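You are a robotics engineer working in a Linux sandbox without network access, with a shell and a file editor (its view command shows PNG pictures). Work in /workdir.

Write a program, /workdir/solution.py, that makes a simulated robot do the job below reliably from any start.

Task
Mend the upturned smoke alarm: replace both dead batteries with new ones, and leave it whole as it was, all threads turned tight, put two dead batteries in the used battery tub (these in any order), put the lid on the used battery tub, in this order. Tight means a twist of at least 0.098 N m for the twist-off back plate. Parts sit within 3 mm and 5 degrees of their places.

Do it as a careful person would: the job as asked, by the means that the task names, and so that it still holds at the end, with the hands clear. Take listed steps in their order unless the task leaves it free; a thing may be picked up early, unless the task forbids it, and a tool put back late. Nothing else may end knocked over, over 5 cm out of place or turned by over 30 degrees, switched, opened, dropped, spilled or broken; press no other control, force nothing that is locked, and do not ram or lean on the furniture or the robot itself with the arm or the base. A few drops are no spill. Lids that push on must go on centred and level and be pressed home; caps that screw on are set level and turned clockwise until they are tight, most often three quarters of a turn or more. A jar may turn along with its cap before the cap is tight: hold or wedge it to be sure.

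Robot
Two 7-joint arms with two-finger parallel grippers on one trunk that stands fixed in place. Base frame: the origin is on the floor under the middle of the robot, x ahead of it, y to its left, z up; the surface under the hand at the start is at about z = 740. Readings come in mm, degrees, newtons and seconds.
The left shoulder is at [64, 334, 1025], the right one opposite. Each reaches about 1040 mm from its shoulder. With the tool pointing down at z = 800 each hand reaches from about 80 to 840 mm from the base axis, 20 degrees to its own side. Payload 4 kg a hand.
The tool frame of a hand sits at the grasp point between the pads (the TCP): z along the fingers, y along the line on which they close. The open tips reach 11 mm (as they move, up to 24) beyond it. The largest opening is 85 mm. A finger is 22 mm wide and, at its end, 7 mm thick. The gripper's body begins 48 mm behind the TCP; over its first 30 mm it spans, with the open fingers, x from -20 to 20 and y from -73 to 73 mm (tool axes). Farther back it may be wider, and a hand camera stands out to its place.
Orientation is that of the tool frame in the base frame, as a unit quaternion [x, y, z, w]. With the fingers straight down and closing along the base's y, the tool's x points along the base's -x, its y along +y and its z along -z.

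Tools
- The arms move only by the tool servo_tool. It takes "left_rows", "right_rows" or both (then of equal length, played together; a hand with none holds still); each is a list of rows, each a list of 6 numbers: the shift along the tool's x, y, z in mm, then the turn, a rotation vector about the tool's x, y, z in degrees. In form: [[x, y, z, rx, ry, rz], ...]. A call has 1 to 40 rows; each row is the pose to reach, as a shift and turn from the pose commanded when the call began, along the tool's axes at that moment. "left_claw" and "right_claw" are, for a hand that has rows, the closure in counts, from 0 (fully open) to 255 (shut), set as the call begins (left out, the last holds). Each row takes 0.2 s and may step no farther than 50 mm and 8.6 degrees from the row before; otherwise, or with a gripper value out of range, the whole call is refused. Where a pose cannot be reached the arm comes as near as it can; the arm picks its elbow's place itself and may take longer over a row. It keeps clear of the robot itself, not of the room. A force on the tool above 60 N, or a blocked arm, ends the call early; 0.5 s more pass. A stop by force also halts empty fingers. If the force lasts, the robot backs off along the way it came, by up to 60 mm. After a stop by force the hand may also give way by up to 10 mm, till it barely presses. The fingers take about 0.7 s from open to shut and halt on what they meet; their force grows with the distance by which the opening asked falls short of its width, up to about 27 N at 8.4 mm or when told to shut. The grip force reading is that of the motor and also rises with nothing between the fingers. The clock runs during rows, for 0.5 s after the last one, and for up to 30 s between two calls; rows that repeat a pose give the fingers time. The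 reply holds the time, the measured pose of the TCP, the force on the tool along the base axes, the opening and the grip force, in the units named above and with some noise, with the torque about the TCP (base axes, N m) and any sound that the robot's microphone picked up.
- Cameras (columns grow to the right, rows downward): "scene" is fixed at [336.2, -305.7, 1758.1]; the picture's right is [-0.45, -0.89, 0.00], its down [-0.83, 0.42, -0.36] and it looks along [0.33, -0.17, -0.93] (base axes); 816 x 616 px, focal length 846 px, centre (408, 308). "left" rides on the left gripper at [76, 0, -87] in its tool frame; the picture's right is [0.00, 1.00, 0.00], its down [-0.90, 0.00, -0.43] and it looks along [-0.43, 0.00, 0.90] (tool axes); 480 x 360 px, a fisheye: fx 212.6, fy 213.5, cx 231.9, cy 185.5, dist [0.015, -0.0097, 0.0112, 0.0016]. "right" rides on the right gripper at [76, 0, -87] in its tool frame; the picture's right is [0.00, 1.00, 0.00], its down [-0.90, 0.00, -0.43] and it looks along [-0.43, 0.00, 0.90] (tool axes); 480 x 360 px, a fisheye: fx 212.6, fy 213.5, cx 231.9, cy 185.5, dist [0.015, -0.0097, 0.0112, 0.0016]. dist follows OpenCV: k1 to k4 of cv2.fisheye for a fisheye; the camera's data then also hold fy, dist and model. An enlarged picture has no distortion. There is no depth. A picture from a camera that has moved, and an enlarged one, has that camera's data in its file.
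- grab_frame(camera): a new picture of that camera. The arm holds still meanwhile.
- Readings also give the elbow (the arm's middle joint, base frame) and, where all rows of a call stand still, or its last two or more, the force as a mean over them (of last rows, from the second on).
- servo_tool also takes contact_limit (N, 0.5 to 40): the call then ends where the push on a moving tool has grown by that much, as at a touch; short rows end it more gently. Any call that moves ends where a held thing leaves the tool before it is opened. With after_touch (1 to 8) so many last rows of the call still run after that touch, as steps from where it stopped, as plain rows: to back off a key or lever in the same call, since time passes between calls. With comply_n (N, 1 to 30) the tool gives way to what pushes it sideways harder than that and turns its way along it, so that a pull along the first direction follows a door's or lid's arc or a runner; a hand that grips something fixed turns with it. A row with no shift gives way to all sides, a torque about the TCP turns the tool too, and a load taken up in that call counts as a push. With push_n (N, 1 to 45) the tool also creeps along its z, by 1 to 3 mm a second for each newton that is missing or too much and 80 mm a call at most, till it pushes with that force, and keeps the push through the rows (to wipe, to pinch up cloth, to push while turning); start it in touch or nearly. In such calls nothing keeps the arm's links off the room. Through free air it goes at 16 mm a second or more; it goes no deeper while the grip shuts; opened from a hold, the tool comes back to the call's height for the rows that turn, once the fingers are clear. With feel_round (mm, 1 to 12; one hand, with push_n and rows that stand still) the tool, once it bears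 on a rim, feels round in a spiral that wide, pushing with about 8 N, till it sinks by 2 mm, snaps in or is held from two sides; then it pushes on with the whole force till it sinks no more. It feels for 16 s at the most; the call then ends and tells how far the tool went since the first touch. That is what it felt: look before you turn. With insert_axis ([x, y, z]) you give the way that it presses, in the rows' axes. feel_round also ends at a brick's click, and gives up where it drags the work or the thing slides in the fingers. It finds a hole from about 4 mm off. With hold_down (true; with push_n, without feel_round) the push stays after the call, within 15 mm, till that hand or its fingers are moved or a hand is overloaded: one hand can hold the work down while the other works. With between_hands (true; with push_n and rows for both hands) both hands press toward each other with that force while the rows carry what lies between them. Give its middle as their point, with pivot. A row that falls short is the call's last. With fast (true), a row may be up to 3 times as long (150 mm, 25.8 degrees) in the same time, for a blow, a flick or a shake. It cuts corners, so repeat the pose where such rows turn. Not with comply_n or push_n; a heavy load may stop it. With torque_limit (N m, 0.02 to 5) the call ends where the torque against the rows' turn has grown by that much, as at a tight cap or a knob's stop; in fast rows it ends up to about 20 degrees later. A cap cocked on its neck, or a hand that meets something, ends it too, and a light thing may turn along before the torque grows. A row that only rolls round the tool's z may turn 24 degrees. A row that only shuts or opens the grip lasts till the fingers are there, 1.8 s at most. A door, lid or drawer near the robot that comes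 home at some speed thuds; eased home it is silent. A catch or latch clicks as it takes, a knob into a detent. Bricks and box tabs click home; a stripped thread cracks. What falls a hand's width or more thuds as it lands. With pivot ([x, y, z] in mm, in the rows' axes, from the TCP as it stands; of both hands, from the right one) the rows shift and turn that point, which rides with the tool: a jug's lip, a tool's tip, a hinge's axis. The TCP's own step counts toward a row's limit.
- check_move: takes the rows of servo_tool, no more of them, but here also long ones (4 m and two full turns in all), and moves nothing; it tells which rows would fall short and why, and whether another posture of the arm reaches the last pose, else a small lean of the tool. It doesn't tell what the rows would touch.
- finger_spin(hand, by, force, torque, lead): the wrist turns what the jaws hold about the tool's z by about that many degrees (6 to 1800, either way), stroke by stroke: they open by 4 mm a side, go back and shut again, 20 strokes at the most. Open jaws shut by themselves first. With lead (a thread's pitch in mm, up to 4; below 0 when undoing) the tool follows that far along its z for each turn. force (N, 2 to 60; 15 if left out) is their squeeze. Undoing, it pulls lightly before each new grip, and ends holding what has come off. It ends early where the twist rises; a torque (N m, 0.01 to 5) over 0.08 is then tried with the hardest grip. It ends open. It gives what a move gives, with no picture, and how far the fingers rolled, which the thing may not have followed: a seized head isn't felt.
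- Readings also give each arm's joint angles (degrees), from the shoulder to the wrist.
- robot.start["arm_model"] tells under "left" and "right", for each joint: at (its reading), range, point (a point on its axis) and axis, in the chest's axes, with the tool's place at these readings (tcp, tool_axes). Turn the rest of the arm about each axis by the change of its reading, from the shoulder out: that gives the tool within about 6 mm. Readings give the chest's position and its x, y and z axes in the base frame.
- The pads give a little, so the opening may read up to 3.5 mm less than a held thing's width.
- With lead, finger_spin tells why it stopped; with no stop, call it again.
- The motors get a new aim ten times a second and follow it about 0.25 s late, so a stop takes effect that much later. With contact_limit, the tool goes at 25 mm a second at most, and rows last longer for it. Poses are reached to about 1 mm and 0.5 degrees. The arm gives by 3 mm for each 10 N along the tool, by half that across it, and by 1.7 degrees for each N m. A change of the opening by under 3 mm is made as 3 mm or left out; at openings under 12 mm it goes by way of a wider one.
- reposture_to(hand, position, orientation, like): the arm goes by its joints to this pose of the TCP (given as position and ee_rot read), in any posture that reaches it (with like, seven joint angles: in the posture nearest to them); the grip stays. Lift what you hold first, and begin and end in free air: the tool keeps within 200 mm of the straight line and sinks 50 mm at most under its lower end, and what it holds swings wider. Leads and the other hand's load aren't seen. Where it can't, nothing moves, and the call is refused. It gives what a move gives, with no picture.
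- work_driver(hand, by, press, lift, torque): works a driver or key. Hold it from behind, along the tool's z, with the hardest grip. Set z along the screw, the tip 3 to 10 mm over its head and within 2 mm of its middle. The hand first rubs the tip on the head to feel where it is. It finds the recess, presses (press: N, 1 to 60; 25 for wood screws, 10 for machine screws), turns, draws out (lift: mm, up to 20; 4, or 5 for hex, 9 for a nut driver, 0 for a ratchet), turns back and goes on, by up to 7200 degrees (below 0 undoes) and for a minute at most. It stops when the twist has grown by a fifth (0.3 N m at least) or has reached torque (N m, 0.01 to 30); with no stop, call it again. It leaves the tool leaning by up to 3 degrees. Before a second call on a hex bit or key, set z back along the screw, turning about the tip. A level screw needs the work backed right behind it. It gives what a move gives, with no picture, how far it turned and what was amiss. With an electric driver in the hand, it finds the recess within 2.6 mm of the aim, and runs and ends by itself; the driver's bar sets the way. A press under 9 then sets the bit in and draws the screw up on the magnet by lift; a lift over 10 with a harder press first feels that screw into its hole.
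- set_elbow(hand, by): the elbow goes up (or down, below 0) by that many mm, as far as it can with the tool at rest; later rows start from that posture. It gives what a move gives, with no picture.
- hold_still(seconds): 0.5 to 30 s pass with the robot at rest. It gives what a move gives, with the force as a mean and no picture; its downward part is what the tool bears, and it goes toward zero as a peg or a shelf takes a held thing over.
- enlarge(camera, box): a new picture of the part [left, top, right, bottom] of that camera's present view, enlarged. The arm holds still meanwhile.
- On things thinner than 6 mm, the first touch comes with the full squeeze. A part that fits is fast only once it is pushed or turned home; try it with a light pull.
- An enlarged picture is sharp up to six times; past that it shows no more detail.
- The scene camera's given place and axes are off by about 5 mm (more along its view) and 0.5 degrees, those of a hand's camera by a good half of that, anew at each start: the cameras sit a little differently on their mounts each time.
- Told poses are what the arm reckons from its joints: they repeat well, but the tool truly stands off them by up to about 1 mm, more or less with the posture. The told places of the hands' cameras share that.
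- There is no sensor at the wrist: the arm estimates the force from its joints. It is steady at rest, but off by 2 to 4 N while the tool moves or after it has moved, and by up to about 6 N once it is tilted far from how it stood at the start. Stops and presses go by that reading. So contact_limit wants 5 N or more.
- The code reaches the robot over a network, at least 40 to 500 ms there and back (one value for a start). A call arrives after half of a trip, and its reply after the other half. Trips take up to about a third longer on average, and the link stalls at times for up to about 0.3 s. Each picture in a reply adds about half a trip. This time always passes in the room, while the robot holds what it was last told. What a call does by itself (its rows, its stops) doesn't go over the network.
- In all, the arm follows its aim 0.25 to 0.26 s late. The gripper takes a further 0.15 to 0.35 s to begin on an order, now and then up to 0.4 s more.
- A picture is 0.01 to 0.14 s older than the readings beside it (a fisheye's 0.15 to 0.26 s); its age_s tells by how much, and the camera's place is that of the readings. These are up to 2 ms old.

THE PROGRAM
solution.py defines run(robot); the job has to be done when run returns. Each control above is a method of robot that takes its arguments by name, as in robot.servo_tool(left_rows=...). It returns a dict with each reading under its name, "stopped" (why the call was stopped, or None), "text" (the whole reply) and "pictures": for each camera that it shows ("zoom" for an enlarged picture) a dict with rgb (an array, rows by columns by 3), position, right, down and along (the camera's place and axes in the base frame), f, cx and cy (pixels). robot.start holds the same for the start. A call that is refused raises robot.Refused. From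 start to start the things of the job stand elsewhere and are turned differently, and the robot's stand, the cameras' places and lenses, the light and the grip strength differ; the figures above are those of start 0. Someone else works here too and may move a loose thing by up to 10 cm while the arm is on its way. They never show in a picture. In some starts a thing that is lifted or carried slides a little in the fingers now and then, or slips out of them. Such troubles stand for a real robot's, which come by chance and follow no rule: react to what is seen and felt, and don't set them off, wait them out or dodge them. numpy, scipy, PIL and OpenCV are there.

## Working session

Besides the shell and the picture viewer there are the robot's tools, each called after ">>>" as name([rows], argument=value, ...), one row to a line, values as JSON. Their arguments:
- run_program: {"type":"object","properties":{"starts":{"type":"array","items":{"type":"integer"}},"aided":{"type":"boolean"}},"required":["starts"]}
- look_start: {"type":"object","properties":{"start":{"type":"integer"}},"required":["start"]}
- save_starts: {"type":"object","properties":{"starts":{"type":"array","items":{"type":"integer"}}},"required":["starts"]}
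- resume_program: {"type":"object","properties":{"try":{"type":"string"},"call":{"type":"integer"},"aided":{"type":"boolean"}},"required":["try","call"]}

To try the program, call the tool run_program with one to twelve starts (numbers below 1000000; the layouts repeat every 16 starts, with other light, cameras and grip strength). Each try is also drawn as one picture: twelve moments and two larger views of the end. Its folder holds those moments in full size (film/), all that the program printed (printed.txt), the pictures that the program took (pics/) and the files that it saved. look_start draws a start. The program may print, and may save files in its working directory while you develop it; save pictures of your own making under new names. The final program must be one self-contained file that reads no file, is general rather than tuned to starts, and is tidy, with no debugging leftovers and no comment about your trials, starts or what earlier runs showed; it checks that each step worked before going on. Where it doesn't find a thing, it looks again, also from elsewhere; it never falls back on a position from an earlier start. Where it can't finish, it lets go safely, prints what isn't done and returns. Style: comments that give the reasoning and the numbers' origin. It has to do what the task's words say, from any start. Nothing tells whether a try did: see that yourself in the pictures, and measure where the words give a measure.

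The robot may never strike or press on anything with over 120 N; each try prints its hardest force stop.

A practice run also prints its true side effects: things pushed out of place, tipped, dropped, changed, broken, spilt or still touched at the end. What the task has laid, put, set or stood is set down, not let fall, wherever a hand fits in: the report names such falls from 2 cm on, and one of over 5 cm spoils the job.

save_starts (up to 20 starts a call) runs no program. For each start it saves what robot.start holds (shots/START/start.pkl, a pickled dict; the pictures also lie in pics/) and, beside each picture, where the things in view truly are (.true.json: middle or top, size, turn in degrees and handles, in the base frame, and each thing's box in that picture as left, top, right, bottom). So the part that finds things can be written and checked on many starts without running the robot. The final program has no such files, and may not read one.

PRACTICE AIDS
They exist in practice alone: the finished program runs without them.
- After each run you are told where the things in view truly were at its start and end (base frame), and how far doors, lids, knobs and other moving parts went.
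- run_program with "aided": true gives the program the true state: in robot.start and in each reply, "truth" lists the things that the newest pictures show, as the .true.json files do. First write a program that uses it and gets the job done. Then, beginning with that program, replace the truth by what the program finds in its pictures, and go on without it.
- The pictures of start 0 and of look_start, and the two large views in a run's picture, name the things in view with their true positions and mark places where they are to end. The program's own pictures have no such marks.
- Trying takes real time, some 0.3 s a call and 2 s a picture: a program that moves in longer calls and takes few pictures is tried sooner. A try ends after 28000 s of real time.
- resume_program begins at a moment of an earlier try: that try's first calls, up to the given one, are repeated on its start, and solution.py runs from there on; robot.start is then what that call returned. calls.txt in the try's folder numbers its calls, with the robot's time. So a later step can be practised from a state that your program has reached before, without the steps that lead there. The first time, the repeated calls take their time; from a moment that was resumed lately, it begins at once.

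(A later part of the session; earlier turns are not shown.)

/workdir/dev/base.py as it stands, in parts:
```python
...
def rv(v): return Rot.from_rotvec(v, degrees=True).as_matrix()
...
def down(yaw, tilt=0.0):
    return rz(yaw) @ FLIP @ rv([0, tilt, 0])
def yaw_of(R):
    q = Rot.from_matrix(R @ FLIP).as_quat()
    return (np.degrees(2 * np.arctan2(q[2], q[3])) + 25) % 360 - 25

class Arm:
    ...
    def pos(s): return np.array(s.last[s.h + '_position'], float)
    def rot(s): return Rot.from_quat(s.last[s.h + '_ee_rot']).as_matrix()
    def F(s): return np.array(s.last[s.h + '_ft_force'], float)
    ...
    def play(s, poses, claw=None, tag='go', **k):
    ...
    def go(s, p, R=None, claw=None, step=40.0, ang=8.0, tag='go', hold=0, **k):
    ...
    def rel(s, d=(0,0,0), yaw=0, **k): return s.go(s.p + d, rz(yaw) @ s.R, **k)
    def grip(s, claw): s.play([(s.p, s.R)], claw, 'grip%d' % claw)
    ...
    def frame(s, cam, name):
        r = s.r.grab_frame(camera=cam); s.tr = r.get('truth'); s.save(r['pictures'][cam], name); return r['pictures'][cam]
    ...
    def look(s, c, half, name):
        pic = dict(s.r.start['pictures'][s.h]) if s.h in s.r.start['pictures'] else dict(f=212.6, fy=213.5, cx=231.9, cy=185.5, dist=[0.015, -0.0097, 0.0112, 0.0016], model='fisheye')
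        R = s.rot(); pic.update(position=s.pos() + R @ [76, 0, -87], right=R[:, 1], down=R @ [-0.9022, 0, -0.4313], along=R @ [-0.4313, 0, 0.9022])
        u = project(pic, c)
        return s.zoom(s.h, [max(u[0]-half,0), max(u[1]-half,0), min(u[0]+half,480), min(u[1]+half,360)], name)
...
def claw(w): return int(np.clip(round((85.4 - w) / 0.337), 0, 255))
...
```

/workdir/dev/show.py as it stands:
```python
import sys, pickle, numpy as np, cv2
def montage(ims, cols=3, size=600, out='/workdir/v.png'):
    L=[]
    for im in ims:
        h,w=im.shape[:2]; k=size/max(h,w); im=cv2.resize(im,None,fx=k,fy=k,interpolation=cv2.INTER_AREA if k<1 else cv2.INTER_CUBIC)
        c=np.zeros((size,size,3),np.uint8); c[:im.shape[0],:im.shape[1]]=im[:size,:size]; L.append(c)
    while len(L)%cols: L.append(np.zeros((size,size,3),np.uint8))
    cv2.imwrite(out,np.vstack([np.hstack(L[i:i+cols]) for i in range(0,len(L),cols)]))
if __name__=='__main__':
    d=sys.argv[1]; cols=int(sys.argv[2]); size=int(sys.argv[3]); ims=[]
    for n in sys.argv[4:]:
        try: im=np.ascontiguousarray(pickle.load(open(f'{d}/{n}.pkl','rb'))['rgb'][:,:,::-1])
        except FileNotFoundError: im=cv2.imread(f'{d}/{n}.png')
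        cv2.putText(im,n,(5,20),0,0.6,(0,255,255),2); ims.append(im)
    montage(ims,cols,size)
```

>>> resume_program(try="011_start0", call=142, aided=true)

```text
start 0: the program ran to its end; ended at 226 s after 60 calls; force stops 0; side effects: sv plate is still touched; picture: runs/012_start0/film.png
truly, at the start (base frame, mm): fresh battery middle [664.0, -638.0, 751.0], turned -53.0 degrees; fresh battery middle [702.0, -610.0, 751.0], turned 127.0 degrees; twist-off back plate middle [700.0, -420.0, 795.0], turned -90.0 degrees; dead battery middle [715.0, -421.0, 783.0], turned -90.0 degrees; used battery tub top [693.0, -233.0, 744.0], turned 92.0 degrees; used battery tub middle [693.0, -233.0, 758.0], turned 92.0 degrees; small clear tray middle [683.0, -624.0, 746.0], turned -53.0 degrees; upturned smoke alarm middle [700.0, -420.0, 771.0], turned -90.0 degrees; white terminal plug middle [596.0, 11.0, 756.0], turned -90.0 degrees; orange terminal plug middle [596.0, -41.0, 756.0], turned -90.0 degrees; blue terminal plug middle [596.0, 63.0, 756.0], turned -90.0 degrees; yellow terminal plug middle [596.0, -93.0, 756.0], turned -90.0 degrees; grey relay middle [654.0, 11.0, 758.0], turned -90.0 degrees; red fuse carrier middle [654.0, -41.0, 756.0], turned -90.0 degrees; grey relay middle [654.0, 63.0, 758.0], turned -90.0 degrees; red fuse carrier middle [654.0, -93.0, 756.0], turned -90.0 degrees
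truly, at the end (base frame, mm): fresh battery middle [687.0, -413.0, 791.0], turned -120.0 degrees; fresh battery middle [713.0, -428.0, 791.0], turned -120.0 degrees; twist-off back plate middle [700.0, -419.0, 803.0], turned -89.0 degrees; dead battery middle [693.0, -235.0, 751.0], turned -88.0 degrees; dead battery middle [677.0, -235.0, 751.0], turned -88.0 degrees; used battery tub top [692.0, -233.0, 744.0], turned 92.0 degrees; used battery tub middle [692.0, -233.0, 758.0], turned 92.0 degrees; upturned smoke alarm middle [700.0, -420.0, 779.0], turned -120.0 degrees; small clear tray middle [683.0, -624.0, 746.0], turned -53.0 degrees; green tub lid middle [786.0, -217.0, 745.0], turned -89.0 degrees; battery leaflet middle [949.0, -440.0, 873.0], turned -85.0 degrees; wing nut middle [712.0, -93.0, 755.0], turned -90.0 degrees; red fuse carrier middle [654.0, -93.0, 756.0], turned -90.0 degrees; yellow terminal plug middle [596.0, -93.0, 756.0], turned -90.0 degrees; blue terminal plug middle [596.0, 63.0, 756.0], turned -90.0 degrees; white terminal plug middle [596.0, 11.0, 756.0], turned -90.0 degrees
0 0 120 [ 699.8 -419.7  816.7] [ 0.2  0.8 -1.6] True False [([700.0, -420.0, 798.0], -60.0, 1), ([701.0, -420.0, 771.0], -90.0, 0)]
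0 1 120 [ 700.6 -419.   818.1] [-0.3  0.4  0.2] True False [([701.0, -419.0, 799.0], -60.0, 1), ([701.0, -420.0, 771.0], -90.0, 0)]
-1 1 120 [ 699.3 -419.2  817.1] [-1.9  0.3 -2.6] True False [([699.0, -420.0, 798.0], -60.0, 0), ([699.0, -420.0, 774.0], -90.0, 0)]
-1 0 120 [ 699.3 -420.1  816.8] [-1.  -0.7 -1.9] True False [([700.0, -420.0, 798.0], -60.0, 2), ([700.0, -421.0, 774.0], -90.0, 2)]
1 1 120 [ 701.7 -419.1  820.5] [-0.9 -1.5 -2.6] True False [([702.0, -420.0, 802.0], -60.0, 2), ([702.0, -420.0, 778.0], -89.0, 2)]
0 2 120 [ 700.5 -418.3  815. ] [-0.7 -1.3  0.4] True False [([700.0, -419.0, 796.0], -60.0, 2), ([701.0, -419.0, 772.0], -89.0, 2)]
0 -1 120 [ 700.3 -421.1  819.6] [-1.7  0.3 -0.8] True False [([700.0, -421.0, 801.0], -60.0, 2), ([701.0, -422.0, 777.0], -89.0, 2)]
1 -1 120 [ 700.9 -420.9  820. ] [-1.6  0.9 -0.5] True False [([701.0, -421.0, 801.0], -60.0, 2), ([701.0, -422.0, 777.0], -89.0, 2)]
-2 0 120 [ 699.3 -420.1  820.3] [-0.4  0.  -1.1] True False [([700.0, -420.0, 801.0], -60.0, 2), ([700.0, -421.0, 777.0], -90.0, 2)]
2 0 120 [ 701.8 -420.9  820.6] [-1.7 -0.1 -0.8] True False [([702.0, -421.0, 802.0], -60.0, 2), ([702.0, -422.0, 778.0], -90.0, 2)]
0 1 117 [ 699.8 -419.   819.5] [ 0.   0.1 -2.2] True False [([700.0, -419.0, 801.0], -63.0, 2), ([700.0, -420.0, 777.0], -91.0, 2)]
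0 1 123 [ 701.3 -418.4  819.3] [ 0.1 -0.2 -0.7] True False [([701.0, -419.0, 800.0], -57.0, 2), ([702.0, -420.0, 777.0], -87.0, 2)]
0 1 114 [ 699.8 -419.7  820.2] [-0.4 -0.8 -1.7] True False [([700.0, -420.0, 801.0], -66.0, 2), ([700.0, -421.0, 777.0], -96.0, 2)]
0 1 126 [ 700.4 -419.8  820. ] [-1.6 -0.4 -1.2] True False [([701.0, -420.0, 801.0], -54.0, 2), ([701.0, -421.0, 777.0], -84.0, 2)]
0 1 90 [ 700.1 -419.5  820.2] [-1.1 -0.1  0.2] True False [([700.0, -420.0, 802.0], -89.0, 2), ([700.0, -420.0, 778.0], -120.0, 2)]
```

```bash
cd /workdir; cut -c1-250 runs/003_start0/printed.txt | head -40; tail -45 runs/003_start0/solution.py
```

```text
go t 3.0 p [700.3, -419.9, 875.0] e [-0.   0.2 89.8] F [-0.5, -0.4, -1.0] T [0.03, -0.06, -0.01] op 62.4 0.1 stop None {}
  fine t 3.9 p [699.8, -420.0, 875.0] e [-0.1  0.1 90.3] F [-0.3, -0.9, -0.8] T [0.01, -0.1, 0.03] op 62.4 0.1 stop None {}
  fine t 4.7 p [700.1, -420.2, 875.1] e [ 0.3 -0.2 89.8] F [-0.5, -0.5, -0.3] T [-0.16, 0.09, 0.1] op 62.4 0.1 stop None {}
  fine t 5.5 p [699.7, -420.2, 874.8] e [-0.1  0.1 89.8] F [-0.5, -0.7, -0.1] T [-0.08, 0.04, 0.17] op 62.4 0.0 stop None {}
go t 6.7 p [699.8, -419.7, 829.4] e [-0.2 -0.  89.8] F [-0.5, -0.3, -0.6] T [0.03, 0.1, 0.0] op 62.4 0.0 stop None {}
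  fine t 7.5 p [699.6, -419.7, 830.8] e [-0.1  0.1 90.3] F [-0.7, -0.4, -1.1] T [-0.02, 0.04, 0.04] op 62.4 0.1 stop None {}
  fine t 8.4 p [700.4, -420.4, 829.6] e [ 0.2 -0.1 89.9] F [-0.5, -0.7, -0.9] T [0.04, 0.02, -0.02] op 62.4 0.0 stop None {}
  fine t 9.2 p [700.3, -420.5, 830.0] e [ 0.2 -0.1 89.9] F [-0.7, -0.7, -0.8] T [0.09, 0.05, -0.04] op 62.4 0.1 stop None {}
go t 11.8 p [701.3, -419.8, 811.2] e [-0.4  0.1 90. ] F [0.6, -1.5, 0.9] T [0.12, 0.3, 0.07] op 62.4 0.4 stop stopped in row 8 (right hand): the force on the tool changed by as much as was asked; the commanded pose now lies on the row's line, as far 
clock: 11.8
left_position: [376.3, -2.5, 1047.4]
left_ee_rot: [-0.001, 1.0, 0.0, 0.0]
left_ft_force: [-0.1, 0.0, -0.3]
left_ft_torque: [0.03, -0.07, 0.06]
left_opening: 85.2
left_grasp_force: 0.1
left
rel t 12.7 p [700.8, -419.7, 811.1] e [-0.4  0.1 89.9] F [1.3, -2.0, 1.4] T [0.06, 0.25, 0.09] op 62.4 0.1 stop None {}
rel t 13.5 p [699.8, -419.1, 814.5] e [-0.2  0.1 90. ] F [0.1, -1.0, -1.1] T [-0.03, 0.1, 0.09] op 62.4 0.1 stop None {}
grip 255 t 15.2 p [700.3, -419.7, 814.9] e [-0.2 -0.1 90.1] F [-0.1, -1.0, -2.1] T [0.08, 0.14, 0.02] op 54.0 26.6 stop None {}
turn t 16.4 p [700.1, -419.4, 814.9] e [-0.2 -0.1 92.9] F [-0.3, -0.8, -1.9] T [0.01, 0.02, 0.03] op 54.0 26.7 stop None {}
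turn t 17.3 p [700.1, -419.4, 815.0] e [-0.3  0.  96. ] F [0.0, 0.0, -2.0] T [-0.09, 0.11, 0.05] op 54.0 26.9 stop None {}
turn t 18.2 p [700.1, -419.4, 815.0] e [-0.3 -0.1 99. ] F [-0.6, 0.0, -2.1] T [-0.18, -0.05, -0.07] op 54.0 26.9 stop None {}
turn t 19.0 p [700.1, -419.4, 815.0] e [ -0.3   0.  101.8] F [-0.6, -0.3, -1.1] T [-0.06, -0.09, -0.01] op 54.0 26.8 stop None {}
turn t 19.8 p [700.1, -419.4, 815.0] e [ -0.3  -0.  104.8] F [-1.5, 0.0, -1.6] T [-0.05, -0.27, -0.01] op 54.0 26.9 stop None {}
turn t 20.6 p [700.1, -419.4, 815.1] e [-3.000e-01  1.000e-01  1.078e+02] F [-1.8, -0.5, -0.8] T [0.17, 0.03, 0.02] op 54.0 27.1 stop None {}
turn t 21.4 p [700.1, -419.4, 815.1] e [ -0.3  -0.  110.9] F [-2.0, -0.6, -1.5] T [-0.05, -0.1, -0.27] op 54.0 25.9 stop None {}
turn t 22.2 p [700.0, -419.4, 815.1] e [ -0.3  -0.  113.9] F [-1.5, -0.1, -1.9] T [0.07, -0.26, -0.19] op 54.0 26.8 stop None {}
turn t 23.1 p [700.0, -419.4, 815.1] e [ -0.3  -0.  116.8] F [-1.6, 0.8, -1.2] T [-0.1, -0.22, -0.14] op 54.0 26.1 stop None {}
turn t 23.9 p [700.0, -419.5, 815.2] e [ -0.3  -0.  120. ] F [-1.2, 0.7, -1.3] T [-0.26, -0.03, -0.14] op 54.0 26.5 stop None {}
turn t 24.7 p [700.0, -419.7, 815.2] e [ -0.3  -0.  123.1] F [-1.4, 0.6, -1.5] T [0.01, -0.24, -0.02] op 54.0 27.3 stop None {}
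turn t 25.5 p [700.0, -419.4, 815.2] e [ -0.3  -0.  126. ] F [-0.5, 0.5, -1.6] T [-0.18, 0.05, 0.08] op 54.0 26.7 stop None {}
lift t 26.7 p [700.4, -419.8, 817.1] e [ -0.3  -0.  126. ] F [-0.8, 0.4, -1.8] T [-0.06, -0.02, 0.08] op 54.0 26.8 stop None {}
lift t 27.6 p [699.7, -420.0, 817.7] e [-2.000e-01 -1.000e-01  1.257e+02] F [-0.7, -0.1, -4.2] T [-0.03, -0.03, -0.04] op 54.0 26.4 stop None {}
lift t 28.4 p [700.6, -419.7, 821.6] e [ -0.3  -0.  126. ] F [-0.8, -0.4, -2.6] T [0.06, -0.02, -0.02] op 54.0 26.8 stop None {}
lift t 29.2 p [700.3, -419.8, 823.3] e [ -0.3  -0.  126. ] F [-1.0, -0.2, -2.6] T [0.2, -0.04, 0.01] op 54.0 26.5 stop None {}
lift t 30.4 p [699.8, -419.6, 852.9] e [ -0.3  -0.  126. ] F [-0.5, 0.4, -0.4] T [0.13, 0.16, 0.05] op 54.0 26.5 stop None {}
[{'name': 'twist-off back plate', 'centre': [700.0, -420.0, 833.0], 'size': [91.0, 54.0, 8.0], 'yaw': -54.0, 'tilt': 0, 'foot_top_z': [829.0, 838.0]}]
go t 33.2 p [560.9, -419.8, 858.9] e [ -0.3  -0.  126. ] F [-0.7, -0.9, 0.9] T [0.08, -0.11, -0.01] op 54.0 26.7 stop None {}
go t 34.9 p [560.2, -420.3, 780.9] e [ -0.3  -0.  126. ] F [-1.1, 0.6, -2.2] T [-0.19, -0.15, -0.13] op 54.0 26.8 stop None {}
def tip(w): return 11 + np.sqrt(57.5**2 - (37 - (85 - w) / 2)**2) - 44
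def truth(r, name): return [t for t in r.get('truth', []) if t['name'] == name and 'centre' in t]

def run(robot):
    a = Arm(robot)
    c = np.array([700, -420, 795.])
    a.go(c + [0, 0, 80], down(90), claw=claw(62))
    a.fine(c + [0, 0, 80], down(90))
    a.go(c + [0, 0, 35], down(90))
    a.fine(c + [0, 0, 35], down(90))
    a.look(c, 100, 'pre')
    a.go([700, -420, 800], down(90), contact_limit=6, step=4)
    print(a.last['text'][:200])
    a.rel([0,0,0])
    z0 = a.pos()[2]
    a.rel([0,0,4.0])
    a.grip(255)
    a.look(c, 100, 'held')
    for i in range(12):
        a.rel(w=[0,0,3], tag='turn')
        if abs(a.last['right_ft_torque'][2])>0.9: break
    a.look(c, 100, 'turned')
    for i in range(4):
        a.rel([0,0,2], tag='lift')
        if abs(a.last['right_ft_force'][2])>12: return
    a.rel([0,0,30], n=3, tag='lift')
    a.look(a.pos()-[0,0,20], 110, 'lifted')
    print(truth(a.r.grab_frame(camera='scene'),'twist-off back plate'))
    R=a.rot()
    a.go([560,-420,860],R)
    a.go([560,-420,780],R)
    a.go([560,-420,750],R,contact_limit=6, step=4)
    a.rel([0,0,0])
    a.grip(claw(70))
    a.go([560,-420,860],R)
    a.look([560,-420,745], 70, 'plate_down')
    a.go([700,-420,860],down(90),claw=0)
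    a.look([700,-420,790], 80, 'in90')
    a.go([700,-420,850],down(0))
    a.look([700,-420,790], 80, 'in0')
    a.go([776,-420,870],down(0))
    a.look([700,-420,790], 70, 'in0top')
    a.go([700,-420,860],down(180))
    a.go([700,-420,850],down(270))
    a.look([700,-420,790], 80, 'in270')
```

```bash
cd /workdir; cat dev/base.py > solution.py; cat >> solution.py <<'EOF'

def run(robot):
    a = Arm(robot)
    sh = a.show
    a.show = lambda tag='': None
    a.p = np.array([700.8,-420.3,828]); a.R = down(125.5)
    def tr(*n): return [(t['centre'], t['yaw'], t['tilt']) for t in a.tr if 'centre' in t and any(m in t['name'] for m in n)]
    a.go([701.5,-419.3,820], down(120))
    a.play([(a.p, a.R)] * 3, push_n=10, feel_round=3)
    print(a.last['text'][:400].replace('\n', ' | ')); sh('feel')
    a.frame('right', 'x'); print(tr('plate', 'alarm'))
    a.p = a.pos() - [0,0,1.0]; a.R = down(120)
    a.rel([0,0,0]); sh('rest')
    for i in range(26):
        a.rel(yaw=-5 if i < 5 else -1, hold=1, tag='lock')
        h = [l for l in a.last['text'].split('\n') if 'heard' in l]
        T = []
        for k in range(2):
            a.last = robot.hold_still(seconds=1.5); T.append(a.last['right_ft_torque'][2]); h += [l for l in a.last['text'].split('\n') if 'heard' in l]
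        a.frame('right', 'x')
        print('%.1f %.2f' % (yaw_of(a.R), yaw_of(a.rot())), a.pos(), a.F(), T, h, tr('plate', 'alarm'))
        if any('crack' in x for x in h) or T[-1] > 2: break
    a.grip(claw(62))
    a.go([700,-420,850], down(90))
    a.look([700,-420,790], 70, 'closed'); print(tr('plate', 'alarm'))
EOF
```

```text
(no output)
```

>>> resume_program(try="011_start0", call=142, aided=true)

```text
start 0: the program ran to its end; ended at 327 s after 111 calls; force stops 0; side effects: none; picture: runs/013_start0/film.png
truly, at the start (base frame, mm): fresh battery middle [664.0, -638.0, 751.0], turned -53.0 degrees; fresh battery middle [702.0, -610.0, 751.0], turned 127.0 degrees; twist-off back plate middle [700.0, -420.0, 795.0], turned -90.0 degrees; dead battery middle [715.0, -421.0, 783.0], turned -90.0 degrees; used battery tub top [693.0, -233.0, 744.0], turned 92.0 degrees; used battery tub middle [693.0, -233.0, 758.0], turned 92.0 degrees; small clear tray middle [683.0, -624.0, 746.0], turned -53.0 degrees; upturned smoke alarm middle [700.0, -420.0, 771.0], turned -90.0 degrees; white terminal plug middle [596.0, 11.0, 756.0], turned -90.0 degrees; orange terminal plug middle [596.0, -41.0, 756.0], turned -90.0 degrees; blue terminal plug middle [596.0, 63.0, 756.0], turned -90.0 degrees; yellow terminal plug middle [596.0, -93.0, 756.0], turned -90.0 degrees; grey relay middle [654.0, 11.0, 758.0], turned -90.0 degrees; red fuse carrier middle [654.0, -41.0, 756.0], turned -90.0 degrees; grey relay middle [654.0, 63.0, 758.0], turned -90.0 degrees; red fuse carrier middle [654.0, -93.0, 756.0], turned -90.0 degrees
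truly, at the end (base frame, mm): fresh battery middle [686.0, -420.0, 783.0], turned -91.0 degrees; fresh battery middle [715.0, -421.0, 783.0], turned -90.0 degrees; twist-off back plate middle [700.0, -420.0, 795.0], turned -92.0 degrees; dead battery middle [693.0, -235.0, 751.0], turned -88.0 degrees; dead battery middle [677.0, -235.0, 751.0], turned -88.0 degrees; used battery tub top [692.0, -233.0, 744.0], turned 92.0 degrees; used battery tub middle [692.0, -233.0, 758.0], turned 92.0 degrees; upturned smoke alarm middle [700.0, -420.0, 771.0], turned -91.0 degrees; small clear tray middle [683.0, -624.0, 746.0], turned -53.0 degrees; battery leaflet middle [949.0, -440.0, 873.0], turned -85.0 degrees; green tub lid middle [786.0, -217.0, 745.0], turned -89.0 degrees; wing nut middle [712.0, -93.0, 755.0], turned -90.0 degrees; red fuse carrier middle [654.0, -93.0, 756.0], turned -90.0 degrees; yellow terminal plug middle [596.0, -93.0, 756.0], turned -90.0 degrees; blue terminal plug middle [596.0, 63.0, 756.0], turned -90.0 degrees; white terminal plug middle [596.0, 11.0, 756.0], turned -90.0 degrees
699.0, -420.0, 796.0], -88.0, 1), ([700.0, -420.0, 772.0], -92.0, 1)]
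90.0 90.40 [ 698.4 -419.2  814.7] [ 2.1 -0.5  0.9] [0.11, 0.11] [] [([699.0, -419.0, 796.0], -89.0, 2), ([700.0, -419.0, 772.0], -91.0, 2)]
89.0 89.35 [ 698.6 -419.8  814.6] [2.3 0.8 0.5] [0.03, 0.03] [] [([699.0, -420.0, 796.0], -90.0, 2), ([700.0, -420.0, 772.0], -91.0, 2)]
88.0 88.22 [ 698.4 -419.6  814.7] [ 3.2 -0.1  0.9] [0.22, 0.23] [] [([699.0, -420.0, 796.0], -92.0, 2), ([700.0, -420.0, 772.0], -91.0, 2)]
87.0 87.41 [ 698.9 -419.7  814.5] [ 2.2 -0.5  0.7] [0.13, 0.13] [] [([699.0, -420.0, 796.0], -92.0, 1), ([700.0, -420.0, 772.0], -92.0, 1)]
86.0 87.08 [ 698.8 -419.6  814.7] [ 2.8 -1.3  0.9] [0.47, 0.46] [] [([699.0, -420.0, 796.0], -93.0, 2), ([700.0, -420.0, 772.0], -92.0, 2)]
85.0 86.51 [ 698.6 -419.3  815.2] [ 2.6 -1.7  0.9] [0.79, 0.78] [] [([699.0, -420.0, 796.0], -93.0, 2), ([700.0, -420.0, 773.0], -92.0, 2)]
84.0 86.27 [ 698.8 -419.2  815.5] [ 0.6 -1.6  3.7] [1.05, 1.14] [] [([699.0, -420.0, 796.0], -93.0, 2), ([700.0, -420.0, 773.0], -92.0, 2)]
83.0 85.54 [ 698.6 -419.   815.6] [ 2.9 -0.8  3.5] [1.31, 1.3] [] [([699.0, -420.0, 797.0], -93.0, 2), ([700.0, -420.0, 773.0], -92.0, 2)]
82.0 84.16 [ 698.8 -418.9  815.6] [2.1 0.7 3.7] [1.04, 1.03] [] [([699.0, -420.0, 796.0], -93.0, 2), ([700.0, -420.0, 773.0], -92.0, 2)]
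81.0 83.27 [ 698.7 -418.8  815.4] [1.5 1.4 3.1] [1.19, 1.16] [] [([699.0, -420.0, 796.0], -93.0, 2), ([700.0, -420.0, 773.0], -92.0, 2)]
80.0 82.13 [ 698.6 -419.2  815.6] [2.2 1.2 1. ] [1.23, 1.21] [] [([699.0, -421.0, 797.0], -93.0, 3), ([700.0, -420.0, 773.0], -92.0, 3)]
79.0 81.24 [ 698.5 -419.4  815.5] [2.1 1.1 2.7] [1.34, 1.33] [] [([699.0, -421.0, 797.0], -93.0, 3), ([700.0, -420.0, 773.0], -92.0, 3)]
78.0 80.34 [ 698.3 -419.3  815.5] [ 3.  -1.1  2.3] [1.37, 1.36] [] [([699.0, -421.0, 797.0], -93.0, 3), ([700.0, -420.0, 773.0], -92.0, 3)]
77.0 79.70 [ 698.6 -419.1  815.4] [ 1.4 -0.3  2.9] [1.4, 1.39] [] [([699.0, -421.0, 796.0], -93.0, 3), ([700.0, -420.0, 773.0], -92.0, 3)]
76.0 78.55 [ 698.7 -418.9  815.2] [ 0.5 -0.3  3.5] [1.38, 1.37] [] [([699.0, -421.0, 796.0], -93.0, 3), ([700.0, -420.0, 773.0], -92.0, 3)]
75.0 77.57 [ 698.6 -418.8  815.3] [1.1 0.4 3.2] [1.44, 1.44] [] [([699.0, -421.0, 796.0], -93.0, 3), ([700.0, -420.0, 773.0], -92.0, 3)]
74.0 76.68 [ 698.6 -418.9  815.4] [0.8 0.7 3.6] [1.45, 1.45] [] [([699.0, -421.0, 797.0], -93.0, 3), ([700.0, -420.0, 773.0], -92.0, 3)]
[([700.0, -420.0, 795.0], -92.0, 0), ([700.0, -420.0, 771.0], -91.0, 0)]
```

```bash
cd /workdir; cut -c1-430 runs/013_start0/printed.txt | head -14; python3 dev/show.py runs/013_start0 1 700 closed
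```

```text
clock: 182.0 | left_position: [378.2, 96.3, 1037.9] | left_ee_rot: [0.906, -0.423, 0.0, -0.001] | left_ft_force: [-0.3, 0.1, 3.0] | left_mean force: [-0.3, 0.11, 2.92] | left_ft_torque: [-0.04, -0.09, -0.01] | left_opening: 0.0 | left_grasp_force: 17.9 | left_joint angles: [55.7, 13.0, 24.7, 94.2, -5.6, 74.1, 19.9] | left_elbow: [119.9, 253.1, 1434.1] | right_position: [698.3, -419.2, 814.7] | right_ee_rot: [0.867, -0.
feel     t 182.0 p [ 698.3 -419.2  814.7] yaw 120.3 e [-3.2  0.1  0. ] [-0.  -1.4  0.3] F [ 1.   1.1 -2.4] T [-0.27, 0.2, 0.01] op 54.0 26.0 STOP (right hand): it sank and bears again, or is held from two sides; the commanded pose is now the measured one ['the right tool went since the first touch: [-2.7, 0.4, 0.7]']
[([699.0, -419.0, 796.0], -60.0, 1), ([699.0, -419.0, 772.0], -89.0, 1)]
rest     t 183.0 p [ 698.3 -419.2  814.7] yaw 120.3 e [0. 0. 1.] [-0.  -1.4  0.3] F [ 1.1  1.2 -2.3] T [-0.28, 0.2, 0.0] op 54.0 26.7  
115.0 115.42 [ 698.5 -419.5  814.6] [-0.7  0.6 -1.7] [0.12, 0.11] [] [([699.0, -420.0, 796.0], -64.0, 1), ([700.0, -420.0, 772.0], -90.0, 1)]
110.0 110.52 [ 698.2 -419.   814.7] [ 0.9  0.7 -1.3] [0.17, 0.17] [] [([699.0, -419.0, 796.0], -69.0, 2), ([699.0, -419.0, 772.0], -91.0, 2)]
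105.0 105.21 [ 698.6 -419.6  814.5] [ 0.3 -0.8 -0.7] [-0.07, -0.08] [] [([699.0, -420.0, 796.0], -75.0, 1), ([700.0, -420.0, 772.0], -91.0, 1)]
100.0 100.39 [ 698.6 -419.   814.6] [ 1.9 -1.1  0.5] [0.04, 0.03] [] [([699.0, -419.0, 796.0], -79.0, 1), ([700.0, -419.0, 772.0], -91.0, 1)]
95.0 95.19 [ 698.6 -419.1  814.5] [ 0.3 -1.2  0.8] [0.07, 0.07] [] [([699.0, -419.0, 796.0], -85.0, 2), ([700.0, -419.0, 772.0], -91.0, 2)]
94.0 94.46 [ 698.6 -419.5  814.7] [ 2.8 -0.4  0.4] [-0.01, 0.0] [] [([699.0, -420.0, 796.0], -85.0, 2), ([700.0, -420.0, 772.0], -91.0, 2)]
93.0 93.16 [ 698.8 -419.7  814.6] [ 2.4 -0.6  0.2] [0.14, 0.13] [] [([699.0, -420.0, 796.0], -87.0, 2), ([700.0, -420.0, 772.0], -92.0, 2)]
92.0 92.43 [ 698.5 -419.5  814.8] [ 2.4 -0.2  0.6] [0.06, 0.05] [] [([699.0, -420.0, 796.0], -87.0, 2), ([700.0, -420.0, 772.0], -91.0, 2)]
91.0 91.46 [ 698.9 -419.7  814.5] [ 1.2 -0.9  0. ] [0.03, 0.03] [] [([699.0, -420.0, 796.0], -88.0, 1), ([700.0, -420.0, 772.0], -92.0, 1)]
90.0 90.40 [ 698.4 -419.2  814.7] [ 2.1 -0.5  0.9] [0.11, 0.11] [] [([699.0, -419.0, 796.0], -89.0, 2), ([700.0, -419.0, 772.0], -91.0, 2)]
```

View /workdir/v.png

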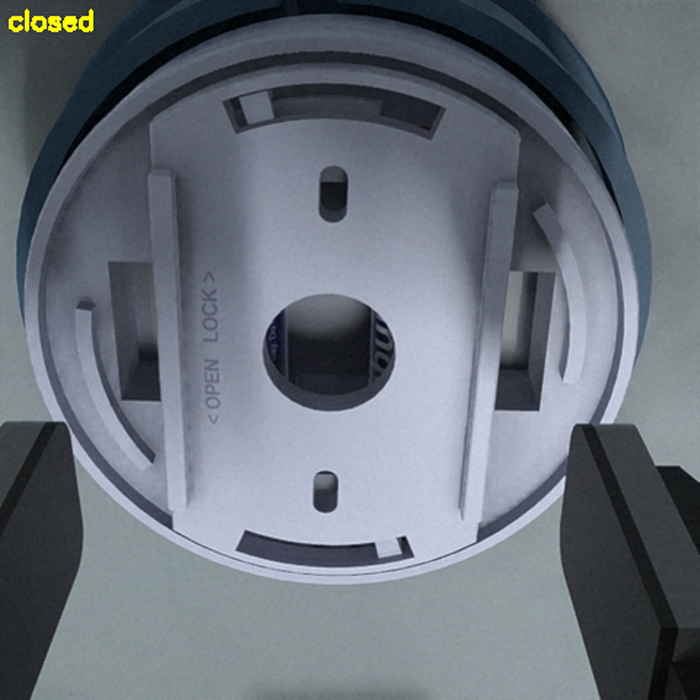

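```bash
cd /workdir; tail -2 runs/013_start0/calls.txt; cat dev/base.py > solution.py; cat >> solution.py <<'EOF'

def run(robot):
    a = Arm(robot)
    a.p = np.array([700,-420,850.]); a.R = down(90)
    def tr(*n): print('    ', [{k: v for k, v in t.items()} for t in a.tr if any(m in t['name'] for m in n)])
    a.go([693,-233,860], down(90), claw=claw(80))
    a.look([693,-233,760], 70, 'tub'); tr('tub')
    R = rv([0,-2.5,0]) @ down(91)
    a.go([786-3,-217,840], R, claw=claw(72))
    a.look([786,-217,750], 80, 'lid'); tr('lid')
    a.go([786-1.8,-217,785], R)
    a.go([786-0.8,-217,763.5], R, step=4, contact_limit=6)
    a.grip(255)
    a.look([786,-217,750], 110, 'lidgrip'); tr('lid')
    a.go([780,-217,840], R)
    a.go([692.3,-233,840], down(92))
    a.look(a.p - [0,0,20], 110, 'lidheld'); tr('lid', 'tub')
    a.go([692.3,-233,808], down(92))
    a.look(a.p - [0,0,20], 110, 'lidover'); tr('lid', 'tub')
    for i in range(24):
        a.rel([0,0,-1.5], tag='press')
        if a.F()[2] > 25 or 'heard' in a.last['text']: break
    a.look(a.p - [0,0,20], 110, 'lidon'); tr('lid', 'tub')
    a.go(a.pos())
    a.grip(claw(72))
    a.go([692,-233,860], down(90))
    a.look([693,-233,770], 70, 'done'); tr('lid', 'tub')
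EOF
```

```text
252 327.0 s servo_tool
253 327.1 s enlarge
```

>>> resume_program(try="013_start0", call=253, aided=true)

```text
start 0: the program ran to its end; ended at 365 s after 42 calls; force stops 0; side effects: none; picture: runs/014_start0/film.png
truly, at the start (base frame, mm): fresh battery middle [664.0, -638.0, 751.0], turned -53.0 degrees; fresh battery middle [702.0, -610.0, 751.0], turned 127.0 degrees; twist-off back plate middle [700.0, -420.0, 795.0], turned -90.0 degrees; dead battery middle [715.0, -421.0, 783.0], turned -90.0 degrees; used battery tub top [693.0, -233.0, 744.0], turned 92.0 degrees; used battery tub middle [693.0, -233.0, 758.0], turned 92.0 degrees; small clear tray middle [683.0, -624.0, 746.0], turned -53.0 degrees; upturned smoke alarm middle [700.0, -420.0, 771.0], turned -90.0 degrees; white terminal plug middle [596.0, 11.0, 756.0], turned -90.0 degrees; orange terminal plug middle [596.0, -41.0, 756.0], turned -90.0 degrees; blue terminal plug middle [596.0, 63.0, 756.0], turned -90.0 degrees; yellow terminal plug middle [596.0, -93.0, 756.0], turned -90.0 degrees; grey relay middle [654.0, 11.0, 758.0], turned -90.0 degrees; red fuse carrier middle [654.0, -41.0, 756.0], turned -90.0 degrees; grey relay middle [654.0, 63.0, 758.0], turned -90.0 degrees; red fuse carrier middle [654.0, -93.0, 756.0], turned -90.0 degrees
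truly, at the end (base frame, mm): fresh battery middle [686.0, -420.0, 783.0], turned -91.0 degrees; fresh battery middle [715.0, -421.0, 783.0], turned -90.0 degrees; twist-off back plate middle [700.0, -420.0, 795.0], turned -92.0 degrees; dead battery middle [675.0, -235.0, 751.0], turned -87.0 degrees; dead battery middle [658.0, -236.0, 751.0], turned -87.0 degrees; used battery tub top [674.0, -233.0, 744.0], turned 93.0 degrees; used battery tub middle [674.0, -233.0, 758.0], turned 93.0 degrees; green tub lid middle [811.0, -215.0, 745.0], turned -90.0 degrees; wing nut middle [712.0, -93.0, 755.0], turned -90.0 degrees; red fuse carrier middle [654.0, -93.0, 756.0], turned -90.0 degrees; yellow terminal plug middle [596.0, -93.0, 756.0], turned -90.0 degrees; upturned smoke alarm middle [700.0, -420.0, 771.0], turned -91.0 degrees; display unit middle [783.0, -67.0, 757.0], turned -90.0 degrees; brass thumb nut middle [712.0, -41.0, 753.0], turned -90.0 degrees; red fuse carrier middle [654.0, -41.0, 756.0], turned -90.0 degrees; orange terminal plug middle [596.0, -41.0, 756.0], turned -90.0 degrees
0.2, -0.15, 0.11] op 0.0 21.1  
press    t 353.3 p [ 694.1 -232.4  782.2] yaw 92.2 e [ 1.8  0.6 -1.8] [ 0.1 -1.7  0.2] F [-1.4  0.5  0.4] T [-0.13, -0.11, 0.14] op 0.0 21.7  
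press    t 354.1 p [ 694.4 -232.4  781.8] yaw 92.2 e [ 2.1  0.6 -0.7] [ 0.  -1.8  0.2] F [-1.3  0.5  2.7] T [-0.19, 0.01, 0.14] op 0.0 21.6  
press    t 355.0 p [ 695.2 -232.3  782.1] yaw 92.2 e [2.9 0.7 1.1] [ 0.  -1.8  0.2] F [-2.1  0.3  4.6] T [-0.13, -0.04, 0.17] op 0.0 21.9  
press    t 355.8 p [ 695.5 -232.3  782.1] yaw 92.2 e [3.2 0.7 2.6] [ 0.1 -1.9  0.2] F [-2.3  1.3  5.6] T [-0.13, -0.12, 0.12] op 0.0 22.2  
press    t 356.6 p [ 695.7 -232.3  782.1] yaw 92.2 e [3.4 0.7 4.1] [ 0.1 -2.   0.2] F [-2.3  0.5  8.1] T [-0.14, -0.11, 0.14] op 0.0 21.7  
press    t 357.4 p [ 696.3 -232.4  782. ] yaw 92.2 e [4.  0.6 5.5] [ 0.  -2.1  0.2] F [-2.1  0.1  8.8] T [0.0, -0.19, 0.05] op 0.0 21.6  
press    t 358.2 p [ 697.4 -232.5  782.2] yaw 92.2 e [5.1 0.5 7.2] [ 0.  -2.3  0.2] F [-1.8 -0.3 11.3] T [0.05, -0.12, 0.03] op 0.0 21.6  
press    t 359.1 p [ 698.5 -232.1  781.8] yaw 92.2 e [6.2 0.9 8.3] [ 0.2 -2.4  0.2] F [-0.9  0.2 11.9] T [0.05, -0.15, 0.06] op 0.0 22.5  
press    t 359.9 p [ 699.5 -232.3  781.7] yaw 92.2 e [7.2 0.7 9.7] [ 0.2 -2.6  0.2] F [ 0.3  0.3 13.9] T [-0.01, -0.26, 0.1] op 0.0 21.7  
     [{'name': 'used battery tub', 'top': [692.0, -233.0, 744.0], 'size': [82.0, 44.0], 'yaw': 92.0}, {'name': 'used battery tub', 'centre': [692.0, -233.0, 758.0], 'size': [90.0, 52.0, 36.0], 'yaw': 92.0, 'tilt': 0, 'foot_top_z': [740.0, 776.0]}, {'name': 'green tub lid', 'centre': [811.0, -215.0, 745.0], 'size': [96.0, 58.0, 11.0], 'yaw': -90.0, 'tilt': 0, 'foot_top_z': [740.0, 751.0]}]
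go       t 360.9 p [ 701.8 -232.1  781.7] yaw 92.3 e [2.3 0.2 0. ] [ 0.  -1.8  0.3] F [-1.6  0.5  3.2] T [0.02, -0.14, -0.15] op 0.0 21.8  
grip40   t 363.4 p [ 701.2 -232.2  780. ] yaw 92.2 e [ 1.7  0.1 -1.7] [-0.1 -1.4  0.2] F [-2.  -0.3  1.4] T [0.11, -0.32, 0.02] op 72.0 0.1  
go       t 365.2 p [ 691.6 -232.8  857. ] yaw 90.3 e [-0.4  0.2 -3. ] [-0.  -1.8  0.3] F [-0.8  1.3 -0.1] T [-0.18, 0.0, -0.03] op 72.0 0.0  
     [{'name': 'used battery tub', 'top': [674.0, -233.0, 744.0], 'size': [82.0, 44.0], 'yaw': 93.0}, {'name': 'used battery tub', 'centre': [674.0, -233.0, 758.0], 'size': [90.0, 52.0, 36.0], 'yaw': 93.0, 'tilt': 0, 'foot_top_z': [740.0, 776.0]}, {'name': 'green tub lid', 'centre': [811.0, -215.0, 745.0], 'size': [96.0, 58.0, 11.0], 'yaw': -90.0, 'tilt': 0, 'foot_top_z': [740.0, 751.0]}]
```

```bash
cd /workdir; cut -c1-330 runs/014_start0/printed.txt | head -14; python3 dev/show.py runs/014_start0 2 700 tub lid lidgrip lidheld
```

```text
go       t 328.8 p [ 690.6 -234.1  860.9] yaw 90.2 e [-2.4 -1.1  0.9] [-0.2 -1.5  0.2] F [-0.4 -2.7 -0.1] T [0.19, 0.0, 0.12] op 79.6 0.0  
     [{'name': 'used battery tub', 'top': [692.0, -233.0, 744.0], 'size': [82.0, 44.0], 'yaw': 92.0}, {'name': 'used battery tub', 'centre': [692.0, -233.0, 758.0], 'size': [90.0, 52.0, 36.0], 'yaw': 92.0, 'tilt': 0, 'foot_top_z': [740.0, 776.0]}, {'name': 'green tub lid', 'centre': [786.0, -217.0, 745.0], 'size': [96.0, 58.0, 1
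go       t 330.3 p [ 781.6 -216.8  843.2] yaw 91.2 e [-1.4  0.2  3.2] [ 0.1 -1.3  0.2] F [-0.2 -0.9 -0.7] T [0.02, 0.0, -0.03] op 71.6 0.0  
     [{'name': 'green tub lid', 'centre': [786.0, -217.0, 745.0], 'size': [96.0, 58.0, 11.0], 'yaw': -89.0, 'tilt': 0, 'foot_top_z': [740.0, 751.0]}]
go       t 331.5 p [ 784.  -216.9  787.9] yaw 91.2 e [-0.2  0.1  2.9] [ 0.1 -1.5  0.2] F [-1.3 -0.8 -0.5] T [0.06, -0.11, 0.19] op 71.6 0.0  
go       t 333.4 p [ 784.7 -216.8  766.2] yaw 91.2 e [-0.5  0.2  2.7] [ 0.1 -1.5  0.2] F [-1.4 -1.  -1.6] T [0.1, -0.08, -0.09] op 71.6 0.1  
grip255  t 335.0 p [ 786.3 -215.8  774.5] yaw 91.3 e [ 1.1  1.2 11. ] [ 0.  -1.4  0.3] F [-3.1 -1.2  7.5] T [0.39, 0.01, 0.05] op 0.0 16.9  
     [{'name': 'green tub lid', 'centre': [813.0, -215.0, 745.0], 'size': [96.0, 58.0, 11.0], 'yaw': -90.0, 'tilt': 0, 'foot_top_z': [740.0, 751.0]}]
go       t 336.1 p [ 779.5 -216.1  843.7] yaw 91.3 e [-0.25  0.9  -0.02] [-0.1 -1.6  0.3] F [-1.9  0.8 -0.7] T [-0.1, -0.13, -0.01] op 0.0 22.5 STOP (right hand): the held thing left the tool; the commanded pose is now the measured one 
go       t 338.1 p [ 692.8 -232.9  837. ] yaw 92.2 e [ 0.5  0.1 -3. ] [ 0.1 -1.7  0.2] F [-1.1 -1.1 -1.3] T [0.19, 0.0, -0.16] op 0.0 21.9  
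     [{'name': 'used battery tub', 'top': [692.0, -233.0, 744.0], 'size': [82.0, 44.0], 'yaw': 92.0}, {'name': 'used battery tub', 'centre': [692.0, -233.0, 758.0], 'size': [90.0, 52.0, 36.0], 'yaw': 92.0, 'tilt': 0, 'foot_top_z': [740.0, 776.0]}, {'name': 'green tub lid', 'centre': [811.0, -215.0, 745.0], 'size': [96.0, 58.0, 1
go       t 339.8 p [ 693.7 -232.9  805.5] yaw 92.2 e [ 1.4  0.1 -2.5] [ 0.1 -1.7  0.2] F [-1.9 -1.2  0.2] T [0.28, -0.25, 0.03] op 0.0 21.8  
     [{'name': 'used battery tub', 'top': [692.0, -233.0, 744.0], 'size': [82.0, 44.0], 'yaw': 92.0}, {'name': 'used battery tub', 'centre': [692.0, -233.0, 758.0], 'size': [90.0, 52.0, 36.0], 'yaw': 92.0, 'tilt': 0, 'foot_top_z': [740.0, 776.0]}, {'name': 'green tub lid', 'centre': [811.0, -215.0, 745.0], 'size': [96.0, 58.0, 1
press    t 340.8 p [ 693.7 -232.8  804.6] yaw 92.2 e [ 1.4  0.2 -1.9] [ 0.1 -1.7  0.2] F [-1.8 -1.1  0.4] T [0.21, -0.33, 0.05] op 0.0 21.7  
```

View /workdir/v.png

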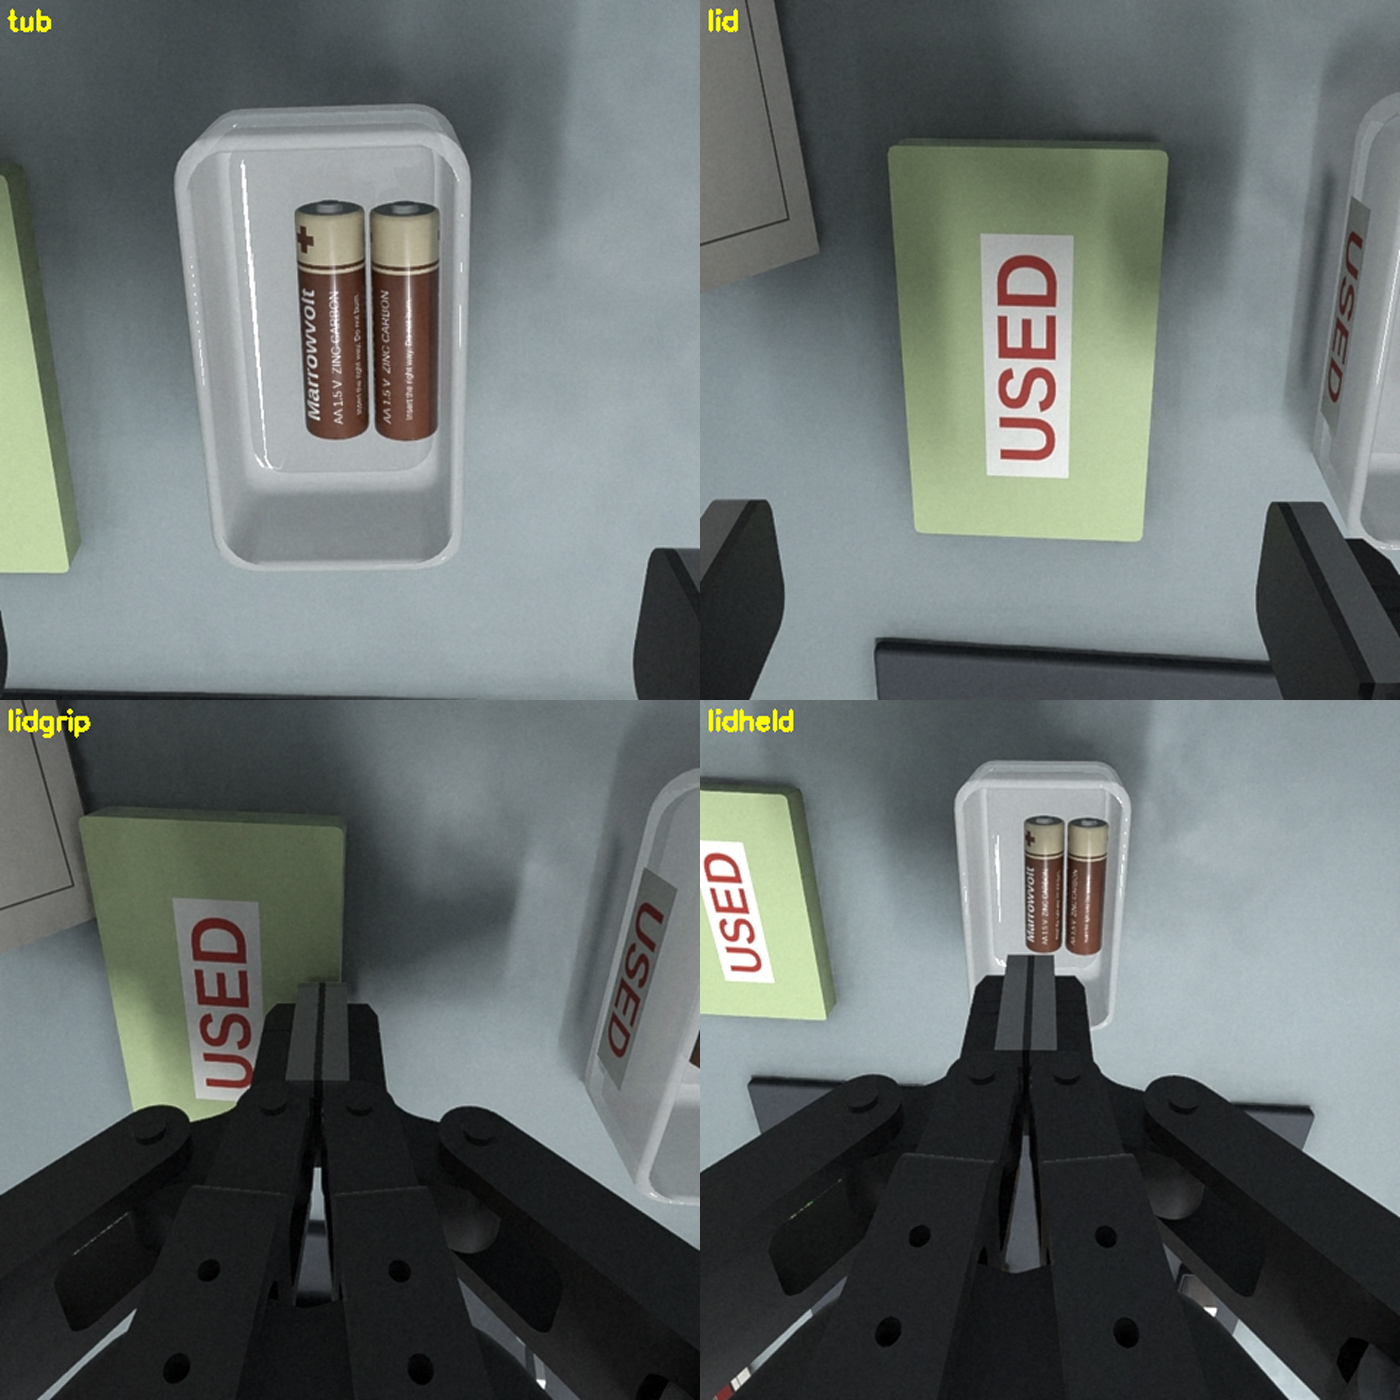

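```bash
cd /workdir; cat dev/base.py > solution.py; cat >> solution.py <<'EOF'

def run(robot):
    a = Arm(robot)
    def tr(*n): print('    ', [(t['name'][:5], t['centre'], t['yaw'], t['tilt']) for t in a.tr if 'centre' in t and any(m in t['name'] for m in n)])
    a.go([693,-233,860], down(90), claw=claw(80))
    R = rv([0,-2.5,0]) @ down(91)
    a.go([786-3,-217,840], R, claw=claw(72))
    a.go([786-1.8,-217,785], R)
    a.go([786-0.8,-217,762.5], R, step=4, contact_limit=6)
    a.grip(255)
    a.look([786,-217,750], 110, 'lidgrip'); tr('lid')
    a.go([780,-217,840], R)
    a.go([692.3,-233,840], down(92))
    a.look(a.p - [0,0,20], 110, 'lidheld'); tr('lid', 'tub')
    a.go([692.3,-233,806], down(92))
    a.look(a.p - [0,0,20], 110, 'lidover'); tr('lid', 'tub')
    for i in range(24):
        a.rel([0,0,-2], tag='press')
        if a.F()[2] > 25 or 'heard' in a.last['text']: break
    a.look(a.p - [0,0,20], 110, 'lidon'); tr('lid', 'tub')
    a.go([*a.p[:2], a.pos()[2]])
    a.grip(claw(72))
    a.go([692,-233,860], down(90))
    a.look([693,-233,770], 70, 'done'); tr('lid', 'tub')
EOF
```

```text
(no output)
```

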